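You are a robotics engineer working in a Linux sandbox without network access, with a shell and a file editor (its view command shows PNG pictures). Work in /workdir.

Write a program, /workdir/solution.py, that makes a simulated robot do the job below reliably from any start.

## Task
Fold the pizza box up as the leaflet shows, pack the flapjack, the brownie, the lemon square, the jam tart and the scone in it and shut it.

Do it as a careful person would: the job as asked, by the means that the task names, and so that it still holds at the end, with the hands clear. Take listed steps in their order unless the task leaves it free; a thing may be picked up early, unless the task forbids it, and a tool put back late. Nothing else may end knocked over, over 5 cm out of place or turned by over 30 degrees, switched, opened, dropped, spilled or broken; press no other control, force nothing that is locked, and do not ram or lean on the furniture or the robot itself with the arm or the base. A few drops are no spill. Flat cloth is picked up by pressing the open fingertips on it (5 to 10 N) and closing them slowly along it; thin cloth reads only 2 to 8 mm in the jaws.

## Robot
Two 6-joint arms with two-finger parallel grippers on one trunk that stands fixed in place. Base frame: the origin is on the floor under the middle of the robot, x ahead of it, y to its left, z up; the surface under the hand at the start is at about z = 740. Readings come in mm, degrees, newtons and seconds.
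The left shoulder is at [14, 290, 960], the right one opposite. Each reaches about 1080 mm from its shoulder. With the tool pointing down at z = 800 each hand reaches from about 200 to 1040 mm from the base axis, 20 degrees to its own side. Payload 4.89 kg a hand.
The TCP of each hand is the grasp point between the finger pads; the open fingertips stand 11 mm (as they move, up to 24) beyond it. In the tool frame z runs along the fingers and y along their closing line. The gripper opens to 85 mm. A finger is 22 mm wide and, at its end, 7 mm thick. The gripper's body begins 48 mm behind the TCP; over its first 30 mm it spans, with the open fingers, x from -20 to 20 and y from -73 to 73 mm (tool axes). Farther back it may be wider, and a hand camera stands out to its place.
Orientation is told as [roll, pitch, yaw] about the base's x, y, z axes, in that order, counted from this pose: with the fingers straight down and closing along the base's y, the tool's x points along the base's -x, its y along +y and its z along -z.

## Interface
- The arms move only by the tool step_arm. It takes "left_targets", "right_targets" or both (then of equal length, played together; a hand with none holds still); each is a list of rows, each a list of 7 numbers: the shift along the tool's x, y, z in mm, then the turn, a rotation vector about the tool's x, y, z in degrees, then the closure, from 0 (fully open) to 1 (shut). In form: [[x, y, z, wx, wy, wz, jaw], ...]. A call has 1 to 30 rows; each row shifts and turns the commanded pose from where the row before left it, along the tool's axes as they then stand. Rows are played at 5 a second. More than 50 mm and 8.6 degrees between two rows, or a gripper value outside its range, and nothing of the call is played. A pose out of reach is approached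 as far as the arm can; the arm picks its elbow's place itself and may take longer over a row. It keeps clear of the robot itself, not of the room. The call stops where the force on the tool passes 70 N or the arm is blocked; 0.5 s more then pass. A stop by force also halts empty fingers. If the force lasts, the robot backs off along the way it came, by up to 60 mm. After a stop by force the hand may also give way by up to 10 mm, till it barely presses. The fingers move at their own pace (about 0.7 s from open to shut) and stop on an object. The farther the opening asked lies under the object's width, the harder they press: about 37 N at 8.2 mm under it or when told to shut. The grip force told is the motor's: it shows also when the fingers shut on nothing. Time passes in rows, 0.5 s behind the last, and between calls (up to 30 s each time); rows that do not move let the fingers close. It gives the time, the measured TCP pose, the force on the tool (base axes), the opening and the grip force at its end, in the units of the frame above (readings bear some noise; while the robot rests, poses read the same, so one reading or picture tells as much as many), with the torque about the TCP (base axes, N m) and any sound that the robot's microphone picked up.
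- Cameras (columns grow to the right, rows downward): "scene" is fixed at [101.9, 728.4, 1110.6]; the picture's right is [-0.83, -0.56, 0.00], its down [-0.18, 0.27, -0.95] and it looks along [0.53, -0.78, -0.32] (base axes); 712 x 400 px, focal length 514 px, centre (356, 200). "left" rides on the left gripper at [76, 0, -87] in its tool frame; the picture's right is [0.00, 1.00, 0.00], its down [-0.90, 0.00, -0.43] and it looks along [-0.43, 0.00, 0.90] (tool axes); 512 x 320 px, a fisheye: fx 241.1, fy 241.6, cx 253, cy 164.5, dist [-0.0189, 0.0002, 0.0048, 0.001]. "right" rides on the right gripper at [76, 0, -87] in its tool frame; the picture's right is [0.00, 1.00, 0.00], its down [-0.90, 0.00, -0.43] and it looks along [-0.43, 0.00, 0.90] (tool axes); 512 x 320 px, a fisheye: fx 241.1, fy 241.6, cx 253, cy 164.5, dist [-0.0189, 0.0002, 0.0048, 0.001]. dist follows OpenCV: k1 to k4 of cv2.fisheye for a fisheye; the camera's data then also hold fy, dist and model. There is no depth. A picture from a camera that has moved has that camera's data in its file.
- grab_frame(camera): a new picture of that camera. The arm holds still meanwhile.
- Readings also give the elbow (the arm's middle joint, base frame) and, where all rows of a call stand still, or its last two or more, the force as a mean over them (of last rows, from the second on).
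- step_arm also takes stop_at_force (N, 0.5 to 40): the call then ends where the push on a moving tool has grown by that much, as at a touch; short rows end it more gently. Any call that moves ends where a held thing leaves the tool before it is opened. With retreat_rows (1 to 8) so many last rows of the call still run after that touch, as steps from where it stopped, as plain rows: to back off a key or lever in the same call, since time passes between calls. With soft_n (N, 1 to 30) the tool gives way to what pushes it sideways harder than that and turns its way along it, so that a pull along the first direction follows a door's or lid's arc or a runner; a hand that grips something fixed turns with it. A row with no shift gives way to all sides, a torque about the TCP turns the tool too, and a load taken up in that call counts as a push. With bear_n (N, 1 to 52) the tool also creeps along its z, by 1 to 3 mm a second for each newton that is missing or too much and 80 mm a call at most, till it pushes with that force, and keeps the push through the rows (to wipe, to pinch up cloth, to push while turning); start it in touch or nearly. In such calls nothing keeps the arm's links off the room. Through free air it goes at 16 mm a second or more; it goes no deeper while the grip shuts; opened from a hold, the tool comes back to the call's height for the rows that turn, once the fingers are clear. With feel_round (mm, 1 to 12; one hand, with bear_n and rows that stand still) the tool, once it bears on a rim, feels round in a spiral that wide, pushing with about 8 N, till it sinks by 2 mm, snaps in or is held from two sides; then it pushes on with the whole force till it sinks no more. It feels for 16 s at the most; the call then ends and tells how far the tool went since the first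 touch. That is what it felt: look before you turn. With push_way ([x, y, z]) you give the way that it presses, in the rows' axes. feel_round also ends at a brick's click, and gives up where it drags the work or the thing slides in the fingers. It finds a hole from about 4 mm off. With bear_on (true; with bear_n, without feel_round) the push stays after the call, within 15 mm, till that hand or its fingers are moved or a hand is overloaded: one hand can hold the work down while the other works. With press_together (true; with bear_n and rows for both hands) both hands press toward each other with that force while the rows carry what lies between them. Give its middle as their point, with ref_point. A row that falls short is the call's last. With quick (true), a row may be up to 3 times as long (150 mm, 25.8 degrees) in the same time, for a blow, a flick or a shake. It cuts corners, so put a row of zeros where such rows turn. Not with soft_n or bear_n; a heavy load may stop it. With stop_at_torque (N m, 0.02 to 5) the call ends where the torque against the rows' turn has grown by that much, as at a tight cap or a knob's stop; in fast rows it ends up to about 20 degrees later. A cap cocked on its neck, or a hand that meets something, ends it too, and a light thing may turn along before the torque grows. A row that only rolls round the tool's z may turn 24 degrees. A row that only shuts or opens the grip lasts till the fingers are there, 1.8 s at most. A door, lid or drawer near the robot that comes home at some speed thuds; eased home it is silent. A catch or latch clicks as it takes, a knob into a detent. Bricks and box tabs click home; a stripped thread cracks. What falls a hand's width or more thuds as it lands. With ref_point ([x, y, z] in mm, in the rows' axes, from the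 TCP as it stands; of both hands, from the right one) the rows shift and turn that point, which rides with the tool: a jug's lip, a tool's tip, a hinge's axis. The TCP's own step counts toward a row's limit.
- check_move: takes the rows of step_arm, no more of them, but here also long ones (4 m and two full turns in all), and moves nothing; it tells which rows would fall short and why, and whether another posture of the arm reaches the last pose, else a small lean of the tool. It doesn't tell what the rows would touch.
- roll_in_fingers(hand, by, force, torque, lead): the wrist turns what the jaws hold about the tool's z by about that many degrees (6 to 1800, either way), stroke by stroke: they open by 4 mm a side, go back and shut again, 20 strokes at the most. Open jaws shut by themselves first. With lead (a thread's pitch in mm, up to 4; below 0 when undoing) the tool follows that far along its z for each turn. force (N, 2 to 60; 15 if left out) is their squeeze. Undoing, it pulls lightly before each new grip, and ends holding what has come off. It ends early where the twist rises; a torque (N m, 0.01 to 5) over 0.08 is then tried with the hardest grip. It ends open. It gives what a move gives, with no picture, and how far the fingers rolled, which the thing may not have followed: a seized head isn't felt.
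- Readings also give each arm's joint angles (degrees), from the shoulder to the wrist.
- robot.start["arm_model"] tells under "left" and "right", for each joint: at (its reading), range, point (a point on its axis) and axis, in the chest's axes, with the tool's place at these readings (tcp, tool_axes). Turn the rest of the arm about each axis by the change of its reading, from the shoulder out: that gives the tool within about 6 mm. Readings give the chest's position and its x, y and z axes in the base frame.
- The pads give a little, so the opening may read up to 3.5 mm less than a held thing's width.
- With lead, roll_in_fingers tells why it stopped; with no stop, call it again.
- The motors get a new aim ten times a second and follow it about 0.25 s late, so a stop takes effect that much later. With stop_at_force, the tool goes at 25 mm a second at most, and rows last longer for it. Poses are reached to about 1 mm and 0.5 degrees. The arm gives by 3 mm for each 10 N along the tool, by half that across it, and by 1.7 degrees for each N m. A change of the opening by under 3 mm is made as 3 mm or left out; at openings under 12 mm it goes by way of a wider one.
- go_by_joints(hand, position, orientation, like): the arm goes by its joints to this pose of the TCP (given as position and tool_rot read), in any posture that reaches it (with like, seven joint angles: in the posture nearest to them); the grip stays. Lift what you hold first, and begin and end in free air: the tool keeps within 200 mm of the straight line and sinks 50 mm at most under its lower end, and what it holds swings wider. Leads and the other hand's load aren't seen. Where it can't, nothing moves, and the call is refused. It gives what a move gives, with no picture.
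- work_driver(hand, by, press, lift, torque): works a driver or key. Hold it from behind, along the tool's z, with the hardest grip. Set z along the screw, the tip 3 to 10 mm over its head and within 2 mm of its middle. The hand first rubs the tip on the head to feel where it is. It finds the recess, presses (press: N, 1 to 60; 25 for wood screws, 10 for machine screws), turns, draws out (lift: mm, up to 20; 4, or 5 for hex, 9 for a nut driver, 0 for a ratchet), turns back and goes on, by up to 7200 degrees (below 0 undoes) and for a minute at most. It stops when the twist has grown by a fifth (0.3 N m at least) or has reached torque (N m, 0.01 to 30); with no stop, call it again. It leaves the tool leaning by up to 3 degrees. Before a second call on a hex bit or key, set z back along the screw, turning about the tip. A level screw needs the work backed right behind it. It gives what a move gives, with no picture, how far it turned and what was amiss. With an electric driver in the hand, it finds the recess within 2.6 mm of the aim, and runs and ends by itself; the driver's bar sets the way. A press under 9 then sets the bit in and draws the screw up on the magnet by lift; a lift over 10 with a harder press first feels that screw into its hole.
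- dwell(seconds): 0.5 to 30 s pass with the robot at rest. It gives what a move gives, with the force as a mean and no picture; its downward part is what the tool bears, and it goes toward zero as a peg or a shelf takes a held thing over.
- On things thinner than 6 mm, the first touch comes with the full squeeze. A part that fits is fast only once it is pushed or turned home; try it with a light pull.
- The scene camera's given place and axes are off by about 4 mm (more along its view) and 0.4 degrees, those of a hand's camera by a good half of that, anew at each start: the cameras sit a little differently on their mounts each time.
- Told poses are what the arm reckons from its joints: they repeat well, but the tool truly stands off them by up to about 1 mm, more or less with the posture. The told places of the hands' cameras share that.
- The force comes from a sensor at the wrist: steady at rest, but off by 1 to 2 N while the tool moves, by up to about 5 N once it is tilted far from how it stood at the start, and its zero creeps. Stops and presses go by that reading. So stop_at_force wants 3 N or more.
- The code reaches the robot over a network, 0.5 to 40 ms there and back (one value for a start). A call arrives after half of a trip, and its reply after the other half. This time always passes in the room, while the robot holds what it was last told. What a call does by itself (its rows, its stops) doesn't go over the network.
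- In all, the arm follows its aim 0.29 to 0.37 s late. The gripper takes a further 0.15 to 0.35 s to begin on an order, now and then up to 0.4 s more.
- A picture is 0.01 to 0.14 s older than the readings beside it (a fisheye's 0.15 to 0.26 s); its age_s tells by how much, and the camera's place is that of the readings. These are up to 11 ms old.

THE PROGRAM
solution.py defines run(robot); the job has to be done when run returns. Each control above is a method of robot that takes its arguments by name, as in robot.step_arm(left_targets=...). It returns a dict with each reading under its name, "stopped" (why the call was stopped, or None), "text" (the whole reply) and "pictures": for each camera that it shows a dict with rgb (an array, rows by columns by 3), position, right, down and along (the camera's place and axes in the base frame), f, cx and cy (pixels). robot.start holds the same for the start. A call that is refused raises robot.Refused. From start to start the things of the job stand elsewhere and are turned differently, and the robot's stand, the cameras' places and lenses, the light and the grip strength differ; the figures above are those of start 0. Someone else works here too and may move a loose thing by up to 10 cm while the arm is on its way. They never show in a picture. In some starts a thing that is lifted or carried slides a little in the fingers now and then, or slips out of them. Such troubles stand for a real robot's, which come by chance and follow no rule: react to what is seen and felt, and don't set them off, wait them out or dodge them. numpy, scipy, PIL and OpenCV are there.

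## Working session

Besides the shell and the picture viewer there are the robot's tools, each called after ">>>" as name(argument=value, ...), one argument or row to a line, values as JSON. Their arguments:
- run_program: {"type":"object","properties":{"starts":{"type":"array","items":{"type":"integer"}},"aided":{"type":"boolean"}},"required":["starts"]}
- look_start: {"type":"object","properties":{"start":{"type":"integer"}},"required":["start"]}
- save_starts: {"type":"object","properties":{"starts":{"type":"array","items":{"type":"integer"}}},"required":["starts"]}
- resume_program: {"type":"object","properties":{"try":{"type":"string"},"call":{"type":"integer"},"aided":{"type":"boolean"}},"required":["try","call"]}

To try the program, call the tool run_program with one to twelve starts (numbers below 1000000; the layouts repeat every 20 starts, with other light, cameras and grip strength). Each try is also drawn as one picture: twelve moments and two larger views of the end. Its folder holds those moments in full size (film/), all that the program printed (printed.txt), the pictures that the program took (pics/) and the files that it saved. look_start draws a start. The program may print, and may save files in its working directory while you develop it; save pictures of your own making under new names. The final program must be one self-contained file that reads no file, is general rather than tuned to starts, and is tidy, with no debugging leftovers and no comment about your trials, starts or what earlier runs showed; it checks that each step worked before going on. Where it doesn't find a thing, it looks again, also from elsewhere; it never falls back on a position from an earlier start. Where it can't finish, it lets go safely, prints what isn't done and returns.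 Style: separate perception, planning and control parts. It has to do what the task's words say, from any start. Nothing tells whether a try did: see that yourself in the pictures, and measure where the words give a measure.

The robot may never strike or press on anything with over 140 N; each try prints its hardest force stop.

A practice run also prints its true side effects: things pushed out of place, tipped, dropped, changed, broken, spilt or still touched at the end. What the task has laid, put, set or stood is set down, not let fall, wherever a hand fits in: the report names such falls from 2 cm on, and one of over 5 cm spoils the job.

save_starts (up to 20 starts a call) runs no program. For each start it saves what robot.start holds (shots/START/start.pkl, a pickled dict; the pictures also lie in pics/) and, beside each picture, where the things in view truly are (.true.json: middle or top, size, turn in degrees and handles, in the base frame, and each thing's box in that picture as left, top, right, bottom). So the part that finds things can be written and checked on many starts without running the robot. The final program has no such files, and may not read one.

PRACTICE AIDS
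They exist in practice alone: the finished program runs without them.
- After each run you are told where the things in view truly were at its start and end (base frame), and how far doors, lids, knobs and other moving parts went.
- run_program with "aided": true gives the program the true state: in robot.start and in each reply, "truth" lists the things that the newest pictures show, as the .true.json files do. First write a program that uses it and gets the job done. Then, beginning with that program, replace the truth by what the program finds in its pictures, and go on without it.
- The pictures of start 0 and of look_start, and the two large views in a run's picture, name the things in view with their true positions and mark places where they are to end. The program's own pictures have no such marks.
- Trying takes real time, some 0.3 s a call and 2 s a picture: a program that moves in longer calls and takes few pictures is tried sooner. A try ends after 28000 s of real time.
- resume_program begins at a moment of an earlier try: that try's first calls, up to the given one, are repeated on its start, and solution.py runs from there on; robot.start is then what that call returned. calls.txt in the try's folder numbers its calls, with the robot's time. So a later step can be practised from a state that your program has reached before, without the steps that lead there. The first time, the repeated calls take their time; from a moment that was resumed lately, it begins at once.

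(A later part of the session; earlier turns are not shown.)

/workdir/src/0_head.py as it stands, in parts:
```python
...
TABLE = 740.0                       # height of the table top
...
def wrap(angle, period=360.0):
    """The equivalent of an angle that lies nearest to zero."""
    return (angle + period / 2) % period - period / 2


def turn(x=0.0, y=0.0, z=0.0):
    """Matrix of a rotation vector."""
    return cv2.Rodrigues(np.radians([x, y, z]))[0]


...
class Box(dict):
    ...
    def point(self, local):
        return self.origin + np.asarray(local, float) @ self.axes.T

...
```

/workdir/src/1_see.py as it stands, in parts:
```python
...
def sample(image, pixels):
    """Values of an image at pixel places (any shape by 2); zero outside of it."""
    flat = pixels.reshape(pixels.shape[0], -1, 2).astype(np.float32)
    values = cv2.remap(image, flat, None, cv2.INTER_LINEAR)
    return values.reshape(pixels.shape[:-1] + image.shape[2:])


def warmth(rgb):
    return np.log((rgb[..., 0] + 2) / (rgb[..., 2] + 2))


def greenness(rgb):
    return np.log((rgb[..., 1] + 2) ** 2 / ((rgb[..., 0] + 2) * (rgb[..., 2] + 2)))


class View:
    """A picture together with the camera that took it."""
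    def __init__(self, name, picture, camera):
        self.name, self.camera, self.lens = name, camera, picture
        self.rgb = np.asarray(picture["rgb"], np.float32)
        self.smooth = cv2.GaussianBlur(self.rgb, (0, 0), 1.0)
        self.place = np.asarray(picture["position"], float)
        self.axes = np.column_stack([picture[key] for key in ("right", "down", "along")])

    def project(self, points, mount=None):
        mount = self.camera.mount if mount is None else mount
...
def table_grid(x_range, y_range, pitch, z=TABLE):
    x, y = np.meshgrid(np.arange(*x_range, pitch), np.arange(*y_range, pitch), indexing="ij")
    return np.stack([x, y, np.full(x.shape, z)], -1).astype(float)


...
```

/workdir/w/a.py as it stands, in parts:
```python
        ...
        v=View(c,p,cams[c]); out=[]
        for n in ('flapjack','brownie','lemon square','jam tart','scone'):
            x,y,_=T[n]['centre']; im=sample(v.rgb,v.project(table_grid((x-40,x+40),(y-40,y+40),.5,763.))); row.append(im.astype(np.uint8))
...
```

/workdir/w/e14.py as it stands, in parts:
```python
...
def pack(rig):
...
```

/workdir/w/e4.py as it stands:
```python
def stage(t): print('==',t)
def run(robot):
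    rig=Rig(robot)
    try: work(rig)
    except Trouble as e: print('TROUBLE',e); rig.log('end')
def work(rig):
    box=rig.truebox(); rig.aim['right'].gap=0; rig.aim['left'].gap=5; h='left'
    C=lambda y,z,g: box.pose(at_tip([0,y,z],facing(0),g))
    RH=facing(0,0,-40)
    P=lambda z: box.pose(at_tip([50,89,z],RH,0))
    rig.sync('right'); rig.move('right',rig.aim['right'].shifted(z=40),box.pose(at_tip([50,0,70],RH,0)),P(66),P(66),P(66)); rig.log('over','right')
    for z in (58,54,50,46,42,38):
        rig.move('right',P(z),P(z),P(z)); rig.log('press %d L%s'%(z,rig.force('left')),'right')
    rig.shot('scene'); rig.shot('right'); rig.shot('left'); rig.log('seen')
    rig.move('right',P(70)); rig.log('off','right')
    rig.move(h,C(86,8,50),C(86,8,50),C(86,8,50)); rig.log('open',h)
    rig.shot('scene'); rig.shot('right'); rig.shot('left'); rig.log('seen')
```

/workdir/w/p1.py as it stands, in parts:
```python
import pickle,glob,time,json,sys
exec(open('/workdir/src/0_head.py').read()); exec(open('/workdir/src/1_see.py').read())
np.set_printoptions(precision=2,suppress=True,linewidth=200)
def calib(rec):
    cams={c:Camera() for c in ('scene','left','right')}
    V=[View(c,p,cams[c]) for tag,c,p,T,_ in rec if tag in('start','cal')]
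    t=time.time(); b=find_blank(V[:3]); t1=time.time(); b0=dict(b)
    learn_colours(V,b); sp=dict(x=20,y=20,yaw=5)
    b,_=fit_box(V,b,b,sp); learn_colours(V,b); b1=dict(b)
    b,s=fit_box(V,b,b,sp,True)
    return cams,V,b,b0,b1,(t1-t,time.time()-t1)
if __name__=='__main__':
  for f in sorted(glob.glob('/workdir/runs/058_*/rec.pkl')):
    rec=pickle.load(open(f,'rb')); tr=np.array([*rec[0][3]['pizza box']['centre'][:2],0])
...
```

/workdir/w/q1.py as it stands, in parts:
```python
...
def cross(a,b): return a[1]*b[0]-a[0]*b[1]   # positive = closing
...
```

View /workdir/w/t.png

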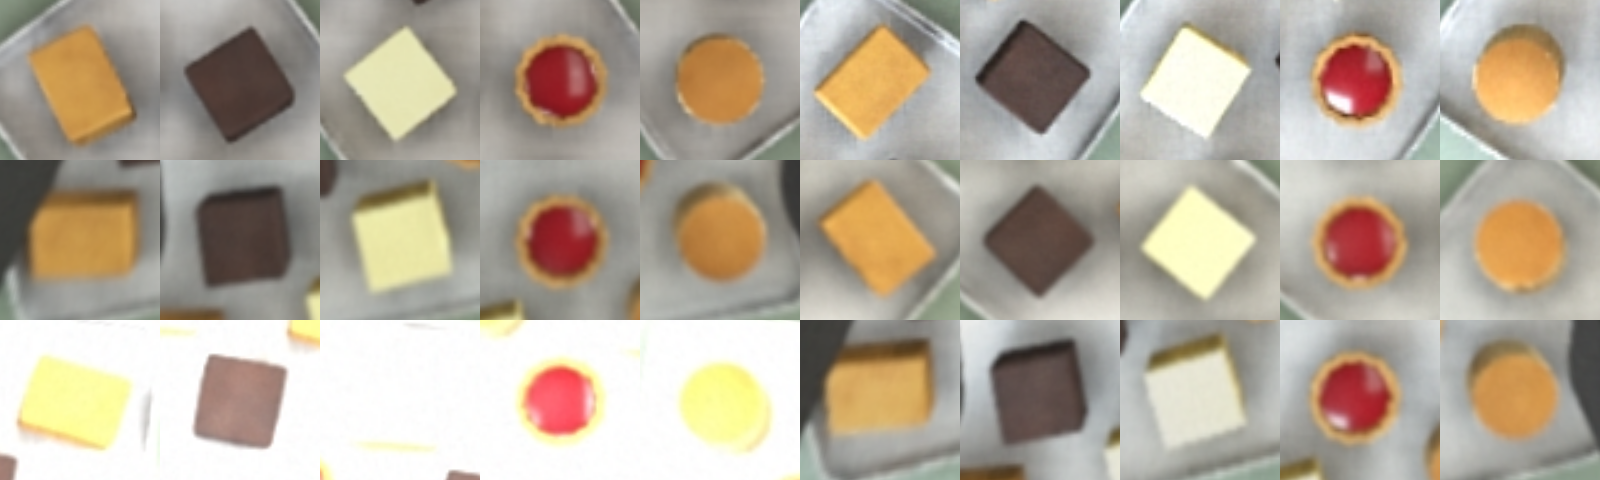

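```bash
cd /workdir/src && cat > 2_cakes.py <<'E'
# ---- the cakes -----------------------------------------------------------------------

CAKE_FOOT = TABLE + 3.5     # about where a cake's foot is, on the tray or in the box


@dataclass(frozen=True)
class Cake:
    """A cake to pack. It is gripped across its width, which lies along its yaw."""
    name: str
    colour: str
    width: float
    length: float
    height: float
    round: bool = False
    taper: float = 1.0

    @property
    def symmetry(self):
        """The turn after which it looks the same."""
        return 1.0 if self.round else 90.0 if abs(self.length - self.width) < 4 else 180.0

    def rim(self):
        """Points round its top, seen from above, and the outward normals there."""
        if self.round:
            normals = np.array([turn(z=angle) @ X for angle in range(0, 360, 15)])
            return normals * self.width / 2, normals
        half = np.array([self.width, self.length, 0]) / 2
        normals = np.repeat([X, Y, -X, -Y], 6, axis=0)
        along = np.cross(Z, normals) * np.tile(np.linspace(-0.85, 0.85, 6), 4)[:, None]
        return (normals + along) * half, normals


CAKES = (
    Cake("flapjack", "orange", 36, 50, 18),
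    Cake("brownie", "brown", 42, 42, 20),
    Cake("lemon square", "pale", 41, 41, 19.5),
    Cake("jam tart", "red", 45, 45, 18, round=True, taper=0.75),
    Cake("scone", "orange", 45, 45, 18, round=True),
)


@dataclass(frozen=True, eq=False)
class Sighting:
    """Where a cake was seen, and how well its shape fitted (0 to 1)."""
    place: np.ndarray
    yaw: float
    score: float


def likely_places(view, cake, grid, pitch):
    """The grid's points round which the picture has the colour of this cake's top."""
    rgb = sample(view.smooth, view.project(grid))
    known = view.camera
    warm, green = warmth(rgb) - known.table_warmth, greenness(rgb) - known.table_greenness
    level = rgb[..., 1]
    light = level / (cv2.medianBlur(level.astype(np.uint8), int(50 / pitch) * 2 + 1) + 1.0)
    shows = {
        "orange": (warm > 1.55 * (known.card_warmth - known.table_warmth)) & (green > -0.3),
        "brown": (light < 0.72) & (warm > 0.1) & (warm < 0.75) & (green < -0.1) & (green > -0.7),
        "pale": (light > 1.1) & (warm > -0.02) & (warm < 0.5),
        "red": green < -0.8,
    }[cake.colour].astype(np.float32)

    def mean_within(image, size):
        return cv2.blur(image, (int(size / pitch) | 1,) * 2)

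    likely = (mean_within(shows, 22) > 0.7) & (mean_within(shows, 74) < 0.62)
    if cake.colour == "pale":   # In a clipped picture its top is white and only its sides show.
        yellow = ((warm > 0.12) & (green > 0.05)).astype(np.float32)
        likely |= (mean_within((rgb.min(-1) > 238).astype(np.float32), 30) > 0.95) & (mean_within(yellow, 54) > 0.01)
    return grid[likely]


def outline_scores(view, cake, places, yaw):
    """How clearly the picture shows the cake's edges if its top's middle is at each place."""
    points, normals = (part @ turn(z=yaw).T for part in cake.rim())
    top = places[:, None] + points
    foot = places[:, None] + points * cake.taper - cake.height * Z
    sight = view.place - top
    side_seen = np.sum((sight * cake.height / sight[..., 2:] - points * (1 - cake.taper)) * normals, -1)
    weights = np.concatenate([np.ones(top.shape[:2]), np.clip(side_seen / 3, 0, 1)], 1)
    rims, across = np.concatenate([top, foot], 1), 1.5 * np.concatenate([normals, normals])
    inner, outer = (sample(view.smooth, view.project(rims + sign * across)) for sign in (-1, 1))
    step = np.linalg.norm(inner - outer, axis=-1) * (outer.max(-1) > 0)
    return np.sum(weights * step / (step + 30), 1) / weights.sum(1)


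def fit_cake(view, cake, places):
    """The best fit of the cake's shape at or near one of these places."""
    def best_of(places, yaws):
        scores = np.array([outline_scores(view, cake, places, yaw) for yaw in yaws])
        which_yaw, which_place = np.unravel_index(scores.argmax(), scores.shape)
        return Sighting(places[which_place], yaws[which_yaw], scores.max())

    best = best_of(places, np.arange(0, cake.symmetry, 7.5))
    for size in (1.2, 0.4):
        nearby = best.place + size * table_grid((-3, 4), (-3, 4), 1, 0).reshape(-1, 3)
        best = best_of(nearby, [0.0] if cake.round else best.yaw + 2 * size * np.arange(-2, 3))
    return best


def find_cake(view, cake, centre, radius):
    """Looks for a cake within a square about a place. Gives a Sighting or None."""
    pitch, margin = 2.0, 50
    (x, y), reach = centre[:2], radius + margin
    grid = table_grid((x - reach, x + reach), (y - reach, y + reach), pitch, CAKE_FOOT + cake.height)
    places = likely_places(view, cake, grid, pitch)
    places = places[np.abs(places[:, :2] - [x, y]).max(1) < radius]
    places = places[::1 + len(places) // 1500]
    rivals = [other for other in CAKES if other.colour == cake.colour and other is not cake]
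    for _ in range(3):
        if not len(places):
            break
        seen = fit_cake(view, cake, places)
        here = np.linalg.norm(places - seen.place, axis=1) < 25
        if seen.score < (0.2 if view.clipped and cake.colour == "pale" else 0.42):
            break
        if all(fit_cake(view, rival, np.vstack([seen.place, places[here]])).score < seen.score for rival in rivals):
            return seen
        places = places[~here]
    return None


E
python3 - <<'E'
s=open('/workdir/src/1_see.py').read()
s=s.replace('''        self.axes = np.column_stack([picture[key] for key in ("right", "down", "along")])
''','''        self.axes = np.column_stack([picture[key] for key in ("right", "down", "along")])
        self.clipped = np.mean(self.rgb.min(-1) > 245) > 0.06
''')
open('/workdir/src/1_see.py','w').write(s)
E
cd ../w; sed -i "s#exec(open('/workdir/src/1_see.py').read())#exec(open('/workdir/src/1_see.py').read()); exec(open('/workdir/src/2_cakes.py').read())#" p1.py
cat > p3.py <<'E'
from p1 import *
def rep(v,T,ctr,rad):
    out=[]; t=time.time()
    for k in CAKES:
        s=find_cake(v,k,ctr,rad); tr=T[k.name]
        q=v.project(np.array(tr['centre'],float)); vis=20<q[0]<490 and 20<q[1]<205
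        out.append(('-' if vis else '.') if s is None else '(%.0f,%.0f|%s|%d)'%(*(s.place-tr['centre'])[:2],'' if k.round else '%.0f'%wrap(s.yaw-tr['yaw'],k.symmetry),s.score*100)+('' if vis else '?'))
    return ' '.join('%-16s'%o for o in out)+' %.1fs'%(time.time()-t)
if __name__=='__main__':
  for f in sorted(glob.glob('/workdir/runs/058_*/rec.pkl')):
    rec=pickle.load(open(f,'rb')); cams,V,b,*_=calib(rec); T=rec[-1][3]
    for j,(tag,c,p,_,_) in enumerate(rec):
        if j in (4,10,11,13,14): print(f[-11:-8],tag[:9].ljust(9),rep(View(c,p,cams[c]),T,b.point([30,-520,0]),300))
E
python3 p3.py
```

```text
100 cal       (2,-1|-2|44)     (1,-0|-0|51)     (2,-0|-1|55)     (1,2||49)        (1,-1||43)       0.3s
100 tray      (0,-1|0|58)      (2,-0|0|67)      (1,0|0|75)       (-0,-0||56)      (0,-1||58)       0.3s
100 hover lem (1,2|-0|52)      (1,2|0|71)       (2,3|0|76)       .                (3,3||55)?       0.3s
100 hover sco .                .                (3,4|1|75)       (1,2||70)        (2,3||63)        0.2s
100 hover fla (0,1|-0|69)      (-8,-1|42|45)?   (1,1|-0|69)?     .                .                0.2s
101 cal       (2,-3|-1|59)     (2,-2|-2|64)     (2,-4|1|53)      (2,-2||62)?      (2,-4||54)?      0.3s
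101 tray      (1,-4|0|66)      (-2,-4|-0|73)    (2,-2|1|73)      (0,-2||65)?      (2,-2||60)?      0.2s
101 hover lem (2,1|0|54)       (2,-0|-1|77)     (3,-0|-0|73)     .                (2,-1||63)?      0.2s
101 hover sco .                .                (5,-3|1|71)      (4,-1||73)       (4,-2||66)       0.2s
101 hover fla (2,-1|-1|68)     (8,8|9|47)?      (2,-1|1|66)?     .                .                0.3s
104 cal       .                (-4,2|1|50)?     (-1,2|-2|48)?    (-4,3||45)?      .                0.2s
104 tray      (3,-0|1|53)?     (1,1|-1|57)?     (2,1|0|63)?      (-1,1||54)?      (0,2||53)?       0.3s
104 hover lem (2,-1|-2|55)?    .                (3,1|-0|71)      (4,1||65)        (3,2||46)        0.2s
104 hover sco (-12,30|-75|55)? .                (-60,112|-3|50)? -                (2,1||64)        0.2s
104 hover fla (3,-2|-0|66)     (2,-1|0|70)      (5,-1|-1|62)     .                .                0.3s
109 cal       (1,2|0|45)       (2,3|-3|49)      (2,1|-1|51)      -                -                0.2s
109 tray      (-0,-0|0|59)     (0,-1|1|70)      (1,-1|-0|75)     (3,1||59)        (2,-1||54)       0.3s
109 hover lem (2,3|-1|59)?     .                (1,2|-0|74)      (1,2||66)        (0,3||57)        0.2s
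109 hover sco (-19,-28|-70|46)? .                (0,0|-0|66)?     -                (-0,0||60)       0.2s
109 hover fla (2,4|-2|70)      (1,3|-1|69)      (2,5|-2|77)      .                .                0.2s
110 cal       (-1,1|1|55)      (-2,1|-1|66)     (286,81|32|41)   -                (69,137||65)     0.4s
110 tray      (-1,-2|-0|58)    (0,-0|0|79)      (290,-237|38|42) (0,-0||60)       (70,136||66)     0.3s
110 hover lem (-1,2|-0|65)?    .                (-113,-68|6|63)  (-2,1||71)       (-2,3||53)       0.3s
113 cal       (1,-2|2|47)?     (-0,-3|2|57)?    (-48,67|36|44)?  (0,-2||53)?      .                0.3s
113 tray      (-0,-2|1|57)?    (-1,-1|-2|63)?   (0,-3|-0|61)?    (-2,-4||55)?     (-1,-2||54)?     0.3s
113 hover lem (1,-4|-2|63)?    .                (1,-3|-0|68)     (1,-3||70)       (1,-2||61)       0.3s
113 hover sco (-4,22|14|57)?   .                (-66,103|-3|49)? .                (0,0||63)        0.2s
113 hover fla (1,-2|0|71)      (1,-1|0|70)      (2,-3|-2|74)     .                .                0.3s
```

```bash
cd /workdir && for r in 029 030 031 032 033 034 035 036 048 054; do d=$(ls -d runs/${r}_*); echo "######## $d: $(head -1 $d/calls.txt | cut -c1-150) ... $(wc -l < $d/calls.txt) calls"; done; sed -n '/^def work/,$p' w/e4.py; echo ------036; sed -n '/^def work/,$p' runs/036*/solution.py; cat runs/036*/printed.txt | cut -c1-150; echo -----054;  sed -n '/^def work/,$p' runs/054*/solution.py | sed -n 12,22p; grep -l check_move runs/*/calls.txt | head
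```

```text
######## runs/029_start14: 1 4.0 s step_arm ... 69 calls
######## runs/030_start14: 1 4.0 s step_arm ... 86 calls
######## runs/031_start14: 1 4.0 s step_arm ... 75 calls
######## runs/032_start14: 1 4.0 s step_arm ... 82 calls
######## runs/033_start14: 1 4.0 s step_arm ... 94 calls
######## runs/034_start14: 1 4.0 s step_arm ... 98 calls
######## runs/035_start14: 1 4.0 s step_arm ... 100 calls
######## runs/036_start14: 1 4.0 s step_arm ... 109 calls
######## runs/048_start14: 1 4.0 s step_arm ... 167 calls
######## runs/054_start14: 1 4.0 s step_arm ... 183 calls
def work(rig):
    box=rig.truebox(); rig.aim['right'].gap=0; rig.aim['left'].gap=5; h='left'
    C=lambda y,z,g: box.pose(at_tip([0,y,z],facing(0),g))
    RH=facing(0,0,-40)
    P=lambda z: box.pose(at_tip([50,89,z],RH,0))
    rig.sync('right'); rig.move('right',rig.aim['right'].shifted(z=40),box.pose(at_tip([50,0,70],RH,0)),P(66),P(66),P(66)); rig.log('over','right')
    for z in (58,54,50,46,42,38):
        rig.move('right',P(z),P(z),P(z)); rig.log('press %d L%s'%(z,rig.force('left')),'right')
    rig.shot('scene'); rig.shot('right'); rig.shot('left'); rig.log('seen')
    rig.move('right',P(70)); rig.log('off','right')
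    rig.move(h,C(86,8,50),C(86,8,50),C(86,8,50)); rig.log('open',h)
    rig.shot('scene'); rig.shot('right'); rig.shot('left'); rig.log('seen')
------036
def work(rig):
    box=rig.truebox(); rig.aim['right'].gap=0; rig.aim['left'].gap=5; h='left'
    C=lambda y,z,g: box.pose(at_tip([0,y,z],facing(0),g))
    RH=facing(0,0,-40)
    P=lambda z: box.pose(at_tip([50,89,z],RH,0))
    rig.sync('right'); rig.move('right',rig.aim['right'].shifted(z=40),box.pose(at_tip([50,0,70],RH,0)),P(66),P(66),P(66)); rig.log('over','right')
    for z in (58,54,50,46,42,38):
        rig.move('right',P(z),P(z),P(z)); rig.log('press %d L%s'%(z,rig.force('left')),'right')
    rig.shot('scene'); rig.shot('right'); rig.shot('left'); rig.log('seen')
    rig.move('right',P(70)); rig.log('off','right')
    rig.move(h,C(86,8,50),C(86,8,50),C(86,8,50)); rig.log('open',h)
    rig.shot('scene'); rig.shot('right'); rig.shot('left'); rig.log('seen')
1 t152 over F[ 2.  -9.  -1.6] g0 BW=-2 FW=90 IW=120 FAR=91 RBE=-5 RFE=90 NEAR=91 WT=60 box 453 206 -178.0 1
2 t153 press 58 L[ 0.9  9.4 11.4] F[  2.2 -11.7   6. ] g0 FW=90 IW=120 FAR=91 RBE=-5 RFE=90 NEAR=91 WT=60 box 453 206 -178.0 1
3 t154 press 54 L[ 1.2  9.9 10.9] F[  0.7 -12.2  12.5] g0 FW=90 IW=119 FAR=91 RBE=-5 RFE=90 NEAR=91 WT=60 box 453 206 -178.0 1
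4 t156 press 50 L[ 1.8  9.6 10.3] F[ -1.  -11.7  19.5] g0 FW=90 IW=119 FAR=91 RBE=-5 RFE=90 NEAR=91 WT=61 box 453 206 -178.0 1
5 t157 press 46 L[ 2.6 10.4  8.3] F[ -1.9 -14.   26.5] g0 FW=90 IW=112 FAR=91 RBE=-5 RFE=90 NEAR=91 WT=68 box 453 206 -178.0 1
  NOTE 6 ['heard: click, click']
6 t158 press 42 L[4.2 9.6 3.9] F[ -3.2 -14.2  31.4] g0 FW=90 IW=100 FAR=91 RBE=-5 RFE=90 NEAR=91 WT=81 box 453 206 -177.0 
7 t159 press 38 L[4.5 9.8 3.1] F[ -3.9 -15.2  37.4] g0 FW=90 IW=98 FAR=91 RBE=-5 RFE=90 NEAR=91 WT=82 box 453 207 -177.0 
10 t159 seen  FW=90 IW=98 FAR=91 RBE=-5 RFE=90 NEAR=91 WT=82 box 453 207 -177.0 
11 t160 off F[ 1.7 -9.  -8.7] g0 FW=90 IW=98 FAR=91 RBE=-5 RFE=90 NEAR=91 WT=82 box 453 207 -177.0 1
12 t162 open F[ 0.2 13.3  8. ] g50 FW=90 IW=99 FAR=91 RBE=-5 RFE=90 NEAR=91 WT=80 box 453 207 -177.0 
15 t162 seen  FW=90 IW=99 FAR=91 RBE=-5 RFE=90 NEAR=91 WT=80 box 453 207 -177.0 
-----054
    box=rig.truebox(); stage('close')
    def P(side,wall,lid,x,n=22,s=122):
        R=facing(0,17*side,np.interp(wall+lid,[110,155],[25,-20 if side<0 else 0]))
        return box.pose(Pose(np.array([side*x,*on_lid(wall,lid,s,n)])-R@[side*11,0,tip_length(0)],R,0))
    def both(path,z=0,**k): rig.move_both({'left':[P(1,*p).shifted(z=z) for p in path],'right':[P(-1,*p).shifted(z=z) for p in path]},**k)
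    w,l=rig.T['back wall']['now'],rig.T['lid']['now']
    rig.move('right',box.pose(at_tip([-130,-300,240],facing(0,-17,10),0)))
    both([(w,l,122,10)],110); both([(w,l,122,10)]); rig.log('beside')
    for x in (100,88,77): both([(w,l,x,np.interp(x,[82,104],[21,10]))]*2,step=12); rig.log('squeeze')
    last=(w,l)
    for p in [(w+5,l+10),(60,43),(73,48),(83,54),(87,61),(86,69),(85,77)]:
```

```bash
cd /workdir && for r in 030 031 032 033; do echo "------ $r"; sed -n '/^def work/,$p' runs/${r}_*/solution.py | cut -c1-260 | head -16; cut -c1-130 runs/${r}_*/printed.txt | head -24; done
```

```text
------ 030
def work(rig):
    box=rig.truebox(); rig.aim['right'].gap=0; rig.aim['left'].gap=OPEN; h='left'
    P=box.poses(raise_path())
    rig.move(h,P[0].shifted(y=6,z=8),P[0])
    for i in range(1,15,2): rig.move(h,*P[i:i+2],step=8); rig.log('up',h)
    rig.move(h,P[-3],P[-5],P[-5].shifted(y=35,z=10),P[-5].shifted(y=45,z=60)); rig.log('rest')
    if rig.T['front wall']['now']<30: return
    P=box.poses(roll_path(facing(0)))
    rig.move(h,P[0].shifted(z=40),P[0].shifted(z=40),P[0])
    rig.move(h,*P[1:4],step=10); rig.log('over',h)
    for q in P[4:]: rig.move(h,q,step=6); rig.log('over %s'%box.local(q.p)[1:],h)
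    rig.shot('scene'); rig.shot('right'); rig.shot('left'); rig.log('seen')
2 t109 up F[-0.7  1.2  0. ] g85 FW=5 IW=28 LFE=95 FAR=71 RFE=89 NEAR=72 WT=4 box 451 200 -179.0 
3 t111 up F[-0.1  2.1 -1.1] g85 FW=17 IW=36 LFE=95 FAR=71 RFE=89 NEAR=72 WT=8 box 451 200 -179.0 
4 t112 up F[-0.6  0.9 -1.2] g85 FW=32 IW=35 LFE=95 FAR=71 RFE=89 NEAR=72 WT=8 box 451 200 -179.0 
5 t113 up F[-0.9  0.7  0.3] g85 FW=46 IW=35 LFE=95 FAR=71 RFE=89 NEAR=72 WT=8 box 451 200 -179.0 
6 t115 up F[-1.4  1.   0.3] g85 FW=62 IW=35 LFE=95 FAR=71 RFE=89 NEAR=72 WT=8 box 451 200 -179.0 
7 t116 up F[0.6 1.  1.2] g85 FW=77 IW=34 LFE=95 FAR=71 RFE=89 NEAR=72 WT=7 box 451 200 -179.0 
8 t118 up F[-0.7  0.7  1. ] g85 FW=93 IW=33 LFE=98 FAR=71 RFE=98 NEAR=72 WT=7 box 451 200 -179.0 
9 t119 rest  FW=93? IW=22 LFE=95 FAR=71 RBE=-5 RFE=89 NEAR=72 box 451 201 -179.0 
11 t124 over F[-0.1  1.  -0.6] g42 FW=78 IW=24 LFE=95 FAR=71 RBE=-5? RFE=89 NEAR=72 WT=2 box 451 201 -179.0 
12 t125 over [116.  101.5] F[-0.4  1.7 -0.3] g42 FW=86 IW=25 LFE=95 FAR=71 RBE=-5? RFE=89 NEAR=72 WT=3 box 451 201 -179.0 
13 t126 over [103.   98.5] F[-0.5  2.3  0.2] g42 FW=93 IW=30 LFE=97 FAR=71 RBE=-5? RFE=97 NEAR=72 WT=5 box 451 201 -179.0 
14 t127 over [93.  93.5] F[-1.7  2.1  1.4] g42 FW=96 IW=35 LFE=108 FAR=70 RBE=-5? RFE=110 NEAR=71 WT=8 box 451 201 -179.0 
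15 t128 over [84.  87.5] F[0.2 1.5 3.9] g43 FW=97 IW=41 LFE=112 FAR=70 RBE=-5? RFE=113 NEAR=71 WT=11 box 451 201 -179.0 
16 t129 over [78.  80.5] F[-1.  -0.3  6. ] g44 FW=97 IW=48 LFE=112 FAR=70 RBE=-5? RFE=112 NEAR=70 WT=13 box 451 201 -179.0 
17 t130 over [75.  73.5] F[-0.4 -1.2  7.9] g45 FW=96 IW=53 LFE=113 FAR=71 RBE=-5? RFE=113 NEAR=71 WT=13 box 451 201 -179.0 
18 t132 over [74.  66.5] F[0.5 0.2 5.5] g46 FW=96 IW=53 LFE=111 FAR=71 RBE=-5? RFE=110 NEAR=71 WT=12 box 451 201 -179.0 
19 t133 over [74.  58.5] F[-0.1 -0.4  6.5] g47 FW=95 IW=54 LFE=109 FAR=71 RBE=-5? RFE=109 NEAR=71 WT=12 box 451 201 -179.0 
20 t134 over [74.  50.5] F[-0.5  1.9 12.4] g48 FW=96 IW=56 LFE=110 FAR=72 RBE=-5? RFE=110 NEAR=72 WT=11 box 451 201 -179.0 
21 t134 over [74.  44.5] F[-1.2 -0.4 17.4] g49 FW=96 IW=59 LFE=111 FAR=72 RBE=-5? RFE=111 NEAR=72 WT=11 box 451 201 -179.0 
24 t134 seen  FW=96 IW=60 LFE=111 FAR=72 RBE=-5? RFE=111 NEAR=72 WT=11 box 451 201 -179.0 
------ 031
def work(rig):
    box=rig.truebox(); rig.aim['right'].gap=0; rig.aim['left'].gap=OPEN; h='left'
    cr=Crease((0,146),Y,47.5); R=cr.tool(0)
    pts=[(50,4),(40,5),(34,14),(27,22),(18,28),(8,32)]+[(33*cosd(a),33*sind(a)+4) for a in range(90,171,10)]+[(-33,7)]
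    P=box.poses([cr.finger(u,z,0,R) for u,z in pts])
    rig.move(h,*P[:5]); rig.log('sweep',h)
    rig.move(h,*P[5:10]); rig.log('sweep',h)
    rig.move(h,*P[10:],*[P[-1]]*4); rig.log('flat',h)
    rig.move(h,*P[-3:5:-2],P[5].shifted(y=8)); rig.log('rest',h)
    R=facing(0,0,22); F=lambda y,z,g=OPEN,R=R: box.pose(at_tip([0,y,z],R,g,Y))
    rig.move(h,F(160,20),F(152,2.5),F(146,2.5)); rig.log('at',h)
    rig.move(h,F(141,2.5)); rig.log('in',h)
    arc=[F(91.5+r*cosd(a),2.5+(r+3)*sind(a)) for a,r in [(8,49),(16,48),(24,47),(32,46),(40,45),(48,44),(56,43),(64,41),(72,39),(80,37),(88,35)]]
    for i in range(0,11,3): rig.move(h,*arc[i:i+3]); rig.log('lift',h)
    rig.shot('scene'); rig.shot('right'); rig.shot('left'); rig.log('seen')
1 t108 sweep F[-0.2  4.6  1.8] g85 FW=4 IW=50 LFE=95 FAR=71 RFE=89 NEAR=72 WT=12 box 451 200 -179.0 
2 t109 sweep F[1.2 4.4 1.2] g85 FW=10 IW=101 LFE=95 FAR=71 RFE=89 NEAR=72 WT=13 box 451 200 -179.0 
3 t112 flat F[-0.4  2.5  6.8] g85 IW=155 LFE=95 FAR=71 RFE=89 NEAR=72 WT=15 box 451 200 -179.0 
4 t114 rest F[ 0.4 -0.4  0.4] g85 IW=83 LFE=95 FAR=71 RFE=89 NEAR=72 box 451 200 -179.0 
5 t115 at F[-3.   4.8  0.5] g85 IW=83 LFE=95 FAR=71 RFE=89 NEAR=72 box 451 200 -179.0 
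6 t116 in F[-3.3 14.3  0.4] g86 IW=106 LFE=95 FAR=71 RFE=89 NEAR=72 WT=3 box 451 200 -179.0 
7 t117 lift F[-0.5  1.7  0. ] g85 FW=5 IW=115 LFE=95 FAR=71 RFE=89 NEAR=72 WT=4 box 451 200 -179.0 
8 t118 lift F[-0.7  0.8  0.4] g85 FW=5 IW=120 LFE=95 FAR=71 RFE=89 NEAR=72 WT=4 box 451 200 -179.0 
9 t120 lift F[-0.4 -0.6  0.5] g85 IW=83 LFE=95 FAR=71 RFE=89 NEAR=72 box 451 200 -179.0 
10 t121 lift F[-0.3 -0.1  0.4] g85 IW=83 LFE=95 FAR=71 RFE=89 NEAR=72 box 451 200 -179.0 
13 t121 seen  IW=83 LFE=95 FAR=71 RFE=89 NEAR=72 box 451 200 -179.0 
------ 032
def work(rig):
    box=rig.truebox(); rig.aim['right'].gap=0; rig.aim['left'].gap=OPEN; h='left'
    e=lambda a: np.array([cosd(a),sind(a)])
    def G(wall,curl,gap,back=0):
        y,z=np.array([91.5,1.4])+54.5*e(wall)+(27+back)*e(wall+curl)
        return box.pose(at_tip([0,y,z],facing(0,0,90-wall-curl),gap))
    rig.move(h,rig.aim[h].shifted(z=35),G(0,84,30,35),G(0,84,30,35),G(0,84,30)); rig.move(h,G(0,84,0),G(0,84,0)); rig.log('grip',h)
    rig.move(h,*[G(a,84-a/5,0) for a in range(8,33,8)]); rig.log('lift',h)
    rig.move(h,*[G(a,84-a/5,0) for a in range(40,57,8)]); rig.log('lift',h)
    rig.move(h,G(40,80,0),G(26,82,0),G(26,82,40),G(26,82,40),G(26,82,40),G(26,82,40,32)); rig.log('rest',h)
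    F=lambda y,z,lean,g=OPEN: box.pose(at_tip([0,y,z],facing(0,0,lean),g,Y))
    rig.move(h,F(165,95,10),F(165,40,30),F(150,8,30))
    rig.move(h,F(130,9,30),F(122,18,30),F(114,27,33)); rig.log('raise',h)
    rig.move(h,F(104,34,36),F(94,38,40)); rig.log('raise',h)
    rig.move(h,F(94,38,40,46),F(94,38,40,46)); rig.log('straddle',h)
    rig.shot('scene'); rig.shot('right'); rig.shot('left'); rig.log('seen')
2 t118 grip F[0.4 2.4 0.8] g3 IW=83 LFE=95 FAR=71 RFE=89 NEAR=72 WT=2 box 451 200 -179.0 
3 t119 lift F[ 1.5  4.8 -1.7] g3 FW=31 IW=77 LFE=95 FAR=71 RFE=89 NEAR=72 WT=2 box 451 200 -179.0 
4 t120 lift F[ 1.6  5.3 -0.4] g3 FW=55 IW=72 LFE=95 FAR=71 RFE=89 NEAR=72 WT=2 box 451 201 -179.0 
5 t122 rest F[-0.1  0.8 -0.4] g40 FW=24 IW=82 LFE=95 FAR=71 RFE=89 NEAR=72 box 451 201 -179.0 
7 t126 raise F[-0.8  0.4 -2.2] g85 FW=54 IW=82 LFE=95 FAR=71 RFE=89 NEAR=72 box 451 201 -179.0 
8 t127 raise F[-1.3  2.6 -2.4] g85 FW=86 IW=77 LFE=99 FAR=71 RFE=98 NEAR=72 box 451 201 -179.0 
9 t129 straddle F[0.5 0.1 1.2] g46 FW=86 IW=76 LFE=98 FAR=71 RFE=96 NEAR=72 box 451 201 -179.0 
12 t129 seen  FW=86 IW=76 LFE=98 FAR=71 RFE=96 NEAR=72 box 451 201 -179.0 
13 t130 roll 38 30 46 F[-1.1 -1.9  7.5] g46 FW=91 IW=77 LFE=106 FAR=72 RFE=104 NEAR=73 box 451 201 -179.0 
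14 t131 roll 38 20 42 F[-1.6 -8.4 19. ] g44 FW=95 IW=79 LFE=111 FAR=74 RFE=110 NEAR=75 box 451 201 -179.0 
15 t133 roll 38 10 38 F[ -2.3 -10.9  26.9] g41 FW=95 IW=82 LFE=114 FAR=77 RFE=112 NEAR=77 WT=4 box 451 201 -179.0 
  NOTE 16 ['stopped in row 3 (left hand): the held thing left the tool; the commanded pose is now the measured one']
TROUBLE stop
16 t135 end  FW=94 IW=85 LFE=114 FAR=79 RFE=112 NEAR=79 WT=4 box 451 201 -179.0 
------ 033
def work(rig):
    box=rig.truebox(); rig.aim['right'].gap=0; rig.aim['left'].gap=34; h='left'
    F=lambda y,z,lean,g=OPEN: box.pose(at_tip([0,y,z],facing(0,0,lean),g,Y))
    for y,z,lean,g in [(94,38,0,34),(98,38,0,34),(102,36,0,34),(102,32,0,34),(102,28,0,28),(100,24,0,22),(97,24,0,16),(94,24,0,10)]:
        rig.move(h,F(y,z,lean,g),F(y,z,lean,g),spin=5); rig.log('roll %d %d %d %d'%(y,z,lean,g),h)
    rig.shot('scene'); rig.shot('right'); rig.shot('left'); rig.log('seen')
1 t136 roll 94 38 0 34 F[-2.5 -7.4 40.9] g36 FW=94 IW=84 LFE=115 FAR=80 RFE=113 NEAR=80 WT=7 box 451 201 -179.0 
2 t137 roll 98 38 0 34 F[ -1.7 -17.1  39.4] g37 FW=94 IW=88 LFE=114 FAR=80 RFE=112 NEAR=80 WT=5 box 451 201 -179.0 
3 t138 roll 102 36 0 34 F[ -2.8 -23.2  42.9] g38 FW=93 IW=91 LFE=113 FAR=81 RFE=111 NEAR=81 WT=3 box 451 201 -179.0 
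4 t139 roll 102 32 0 34 F[ -5.4 -22.7  50.1] g38 FW=93 IW=93 LFE=114 FAR=82 RFE=111 NEAR=82 WT=4 box 451 201 -179.0 
5 t141 roll 102 28 0 28 F[ -5.7 -28.9  52.6] g34 FW=91 IW=98 LFE=111 FAR=84 RFE=108 NEAR=84 WT=3 box 451 201 -179.0 
  NOTE 6 ['stopped in row 2 (left hand): the held thing left the tool; the commanded pose is now the measured one']
7 t143 roll 100 24 0 22 F[  1.2 -15.7   2.8] g24 FW=91 IW=139 LFE=90 FAR=90 RFE=90 NEAR=90 WT=14 box 451 201 -179.0 
8 t144 roll 97 24 0 16 F[  1.9 -15.6   0.4] g18 FW=91 IW=137 LFE=90 FAR=90 RFE=90 NEAR=90 WT=20 box 451 202 -179.0 
9 t145 roll 94 24 0 10 F[  1.2 -15.1   1.1] g16 FW=91 IW=134 LFE=90 FAR=90 RFE=90 NEAR=90 WT=28 box 451 203 -179.0 
12 t145 seen  FW=91 IW=134 LFE=90? FAR=90 RBE=-5 RFE=90 NEAR=90 WT=29 box 451 203 -179.0 
```

```bash
cd /workdir && for r in 034 035; do echo "------ $r"; sed -n '/^def work/,$p' runs/${r}_*/solution.py | cut -c1-220 | head -12; cut -c1-120 runs/${r}_*/printed.txt | sed 's/LFE.*NEAR=[0-9]*//' | head -12; done; for r in 028 029; do echo "------ $r"; sed -n '/^def work/,$p' runs/${r}_*/solution.py | cut -c1-220 | head -9; cut -c1-140 runs/${r}_*/printed.txt | sed 's/LFE.*NEAR=[0-9]*//'| head -9; done; echo ---054; sed -n '/^def work/,$p' runs/054*/solution.py | sed -n 2,11p | cut -c1-200; cut -c1-140 runs/054*/printed.txt | head -4; echo ---056; cut -c1-170 runs/056*/printed.txt
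```

```text
------ 034
def work(rig):
    box=rig.truebox(); rig.aim['right'].gap=0; rig.aim['left'].gap=10; h='left'
    C=lambda y,z,g: box.pose(at_tip([0,y,z],facing(0),g))
    for y,z,g in [(87,24,10),(88,24,5)]:
        rig.move(h,C(y,z,g),C(y,z,g),C(y,z,g),spin=5); rig.log('pinch %d %d %d grip %.0f'%(y,z,g,rig.now['left_grip_force']),h)
    rig.move(h,C(88,20,5),C(88,20,5)); rig.log('pull down',h)
    rig.move(h,C(88,20,30),C(88,20,30),C(88,20,30)); rig.log('open',h)
    rig.shot('scene'); rig.shot('right'); rig.shot('left'); rig.log('seen')
1 t146 pinch 87 24 10 grip 12 F[  4.8 -16.6   0.7] g14 FW=91 IW=131  WT=36 box 451 203 -179.
2 t148 pinch 88 24 5 grip 19 F[  2.8 -15.5   0.3] g11 FW=91 IW=126  WT=50 box 451 203 -179.0
3 t149 pull down F[  1.4 -10.7   7.9] g9 FW=91 IW=123  WT=56 box 451 203 -179.0 
4 t151 open F[ 0.6 -1.5  1.6] g30 FW=90 IW=123  WT=40 box 451 203 -179.0 
7 t151 seen  FW=90 IW=123  WT=40 box 451 203 -179.0 
------ 035
def work(rig):
    box=rig.truebox(); rig.aim['right'].gap=0; rig.aim['left'].gap=10; h='left'
    C=lambda y,z,g: box.pose(at_tip([0,y,z],facing(0),g))
    for y,z,g in [(86,24,5),(86,20,5),(86,16,5),(86,12,5),(86,8,5)]:
        rig.move(h,C(y,z,g),C(y,z,g),C(y,z,g),spin=5); rig.log('pinch %d %d %d grip %.0f'%(y,z,g,rig.now['left_grip_force']),h)
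    rig.move(h,C(86,8,30),C(86,8,30),C(86,8,30)); rig.log('open',h)
    rig.shot('scene'); rig.shot('right'); rig.shot('left'); rig.log('seen')
1 t147 pinch 86 24 5 grip 20 F[  3.3 -10.5   0.6] g11 FW=91 IW=126 FAR=90 RBE=-5 RFE=90 NEAR=90 WT=49 box 451 203 -179.0
2 t149 pinch 86 20 5 grip 15 F[ 2.6 -6.8  8.3] g9 FW=91 IW=123 FAR=91 RBE=-5 RFE=90 NEAR=91 WT=56 box 451 203 -179.0 
3 t150 pinch 86 16 5 grip 15 F[-0.4 -5.  16.5] g9 FW=91 IW=120 FAR=91 RBE=-5 RFE=90 NEAR=91 WT=59 box 451 203 -179.0 
4 t151 pinch 86 12 5 grip 15 F[ 0.3 -5.1 17.9] g9 FW=90 IW=120 FAR=91 RBE=-5 RFE=90 NEAR=91 WT=60 box 451 203 -179.0 
5 t152 pinch 86 8 5 grip 16 F[-0.1 -5.4 18. ] g9 FW=90 IW=120 FAR=91 RBE=-5 RFE=90 NEAR=91 WT=60 box 451 203 -179.0 
6 t155 open F[-0.1 -1.4  0.1] g30 FW=90 IW=121 FAR=88 RBE=-5 RFE=90 NEAR=88 WT=46 box 451 203 -179.0 
9 t155 seen  FW=90 IW=121 FAR=88 RBE=-5 RFE=90 NEAR=88 WT=46 box 451 203 -179.0 
------ 028
def work(rig):
    box=rig.truebox(); rig.aim['right'].gap=0; rig.aim['left'].gap=OPEN; h='left'
    stage('front')
    box=rig.truebox(); P=box.poses(roll_path(facing(0)))
    rig.move(h,rig.aim[h].shifted(z=40),P[0].shifted(y=12,z=40),P[0].shifted(y=12))
    for i in range(0,10,2): rig.move(h,*P[i:i+2]); rig.log('up',h)
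    for q in P[10:]: rig.move(h,q); rig.log('over %s'%box.local(q.p),h)
    rig.shot('scene'); rig.shot('right'); rig.shot('left'); rig.log('seen')
    for z in (44,36,28,22):
== front
2 t109 up F[1.3 3.4 0.6] g42 IW=30  WT=4 box 451 200 -179.0 
3 t110 up F[ 0.   2.9 -0.1] g42 FW=13 IW=40  WT=9 box 451 200 -179.0 
4 t111 up F[ 0.   0.3 -0.1] g42 FW=4 IW=21  box 451 200 -179.0 
5 t112 up F[ 0.   0.2 -0.4] g42 FW=4 IW=21  box 451 200 -179.0 
6 t113 up F[-0.1  0.2  0.2] g42 FW=4 IW=21  box 451 200 -179.0 
7 t114 over [ -0.  119.2 100.1] F[ 0.3  0.5 -0.3] g42 FW=4 IW=21  box 451 200 -179.0 
8 t115 over [ -0.  106.4  98.1] F[0.2 0.7 0.1] g42 FW=4 IW=21  box 451 200 -179.0 
9 t116 over [ 0.  93.7 99.1] F[-0.1  0.2  0.2] g42 FW=4 IW=21  box 451 201 -179.0 
------ 029
def work(rig):
    box=rig.truebox(); rig.aim['right'].gap=0; rig.aim['left'].gap=OPEN; h='left'
    P=box.poses(raise_path())
    rig.move(h,P[0].shifted(y=6,z=8),P[0])
    for i in range(1,11,2): rig.move(h,*P[i:i+2],step=8); rig.log('up',h)
    rig.move(h,P[-3],P[-3].shifted(y=45,z=25),P[-3].shifted(y=70,z=70)); rig.log('rest')
    if rig.T['front wall']['now']<30: return
    P=box.poses(roll_path(facing(0)))
    rig.move(h,P[0].shifted(z=40),P[0].shifted(z=40),P[0])
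2 t109 up F[-0.3  0.7 -0.1] g85 FW=5 IW=27  WT=3 box 451 200 -179.0 
3 t111 up F[-0.4  1.2 -0.3] g85 FW=11 IW=36  WT=7 box 451 200 -179.0 
4 t112 up F[-1.4  5.7  2.3] g86 FW=19 IW=49  WT=13 box 451 200 -179.0 
5 t113 up F[-0.4  3.5  2.3] g86 FW=26 IW=100  WT=14 box 451 200 -179.0 
6 t115 up F[-0.4 -0.7  0.7] g85 FW=9 IW=62  box 451 200 -179.0 
7 t116 rest  FW=9? IW=60  box 451 200 -179.0 
---054
    rig.aim['left'].gap=0; rig.aim['right'].gap=0
    box=Frame(455,202,740,2); h='right'
    e=lambda a: np.array([-cosd(a),sind(a)]); RH=facing(0,0,-40); LH=facing(0,0,40)
    T=lambda y,z: box.pose(at_tip([0,y,z],RH,0))
    F=lambda a: T(*(np.array([-91.5,1.4])+203*e(a)))
    O=lambda a,r=152: T(*(np.array([-91.5,49.9])+r*e(a)+8*e(a-90)))
    rig.move(h,O(138),O(147),O(147)); rig.log('over'); rig.now=rig.robot.dwell(seconds=8)
    rig.move(h,*[O(a) for a in range(135,100,-15)],F(90),F(75),F(60),F(45)); rig.shot('scene'); rig.log('rest')
    unpin(rig,'left',20); rig.move('left',box.pose(at_tip([0,120,130],LH,0)),box.pose(at_tip([125,-30,250],facing(0,17,15),0)))
    rig.shot('scene'); rig.shot('right'); rig.shot('left'); rig.log('seen')
1 t297 over  FW=90 IW=85 LFE=90 LLW=39 FAR=90 L=53 LF=103 RLW=39 NEAR=90 WT=95 box 455 202 -178.0 1
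3 t308 rest  L=28 box 455 202 -178.0 
8 t312 seen  BW=45 LBE=92 RBE=95 WT=94 box 455 203 -178.0 
== close
---056
== close
3 t318 beside  BW=45 LBE=92 LLW=39 FAR=90 L=28 LF=103 RBE=95 RLW=39 WT=94 box 455 203 -178.0 
4 t319 squeeze  BW=43 LLW=55 RLW=55 box 455 202 -178.0 
5 t320 squeeze  LLW=73 RLW=75 box 455 202 -178.0 
6 t321 squeeze  LLW=97 RLW=99 box 456 203 -178.0 
7 t323 to 47 38 [ 5.3 -0.6  0.2] [0.12, -0.26, 0.1] F[-6.4 -2.7  2.1] g0 BW=47 LLW=98 L=35 NEAR=90 box 454 204 -178.0 
8 t324 to 50 48 [ 4.5 -1.3  1.3] [0.15, -0.19, 0.11] F[-6.  -3.   2.2] g0 BW=50 L=45 RLW=100 box 454 205 -177.0 
9 t326 to 60 50 [ 4.1 -1.7  0.7] [0.22, -0.19, 0.08] F[-4.8 -1.8  1.5] g0 BW=60 L=48 box 454 205 -177.0 
10 t327 to 73 52 [ 4.1 -0.8  0.2] [0.12, -0.18, 0.08] F[-4.4 -1.7  0.9] g0 LLW=97 L=50 box 454 205 -177.0 
11 t328 to 83 55 [ 3.4 -0.1  0.5] [0.13, -0.16, 0.06] F[-4.4 -0.9  1.1] g0 LLW=96 L=53 box 454 204 -177.0 
12 t330 to 90 60 [ 3.4 -0.7  0.7] [0.09, -0.2, 0.05] F[-3.2 -0.3 -0.4] g0 FW=89 IW=86 LLW=95 L=57 box 454 203 -177.0 
13 t331 to 92 69 [3.1 0.1 0.1] [0.04, -0.16, 0.06] F[-2.9 -0.1 -0.6] g0 L=66 box 455 201 -177.0 
14 t332 to 92 77 [3.3 1.1 1.8] [-0.07, -0.09, 0.06] F[-3.   0.1 -0.8] g0 L=74 box 454 199 -177.0 
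17 t332 seen  BW=91 box 454 199 -177.0 
18 t334 free  LLW=88 RLW=88 box 456 198 -177.0 
19 t337 wait   box 456 198 -177.0 
22 t337 seen   box 456 198 -177.0 
```

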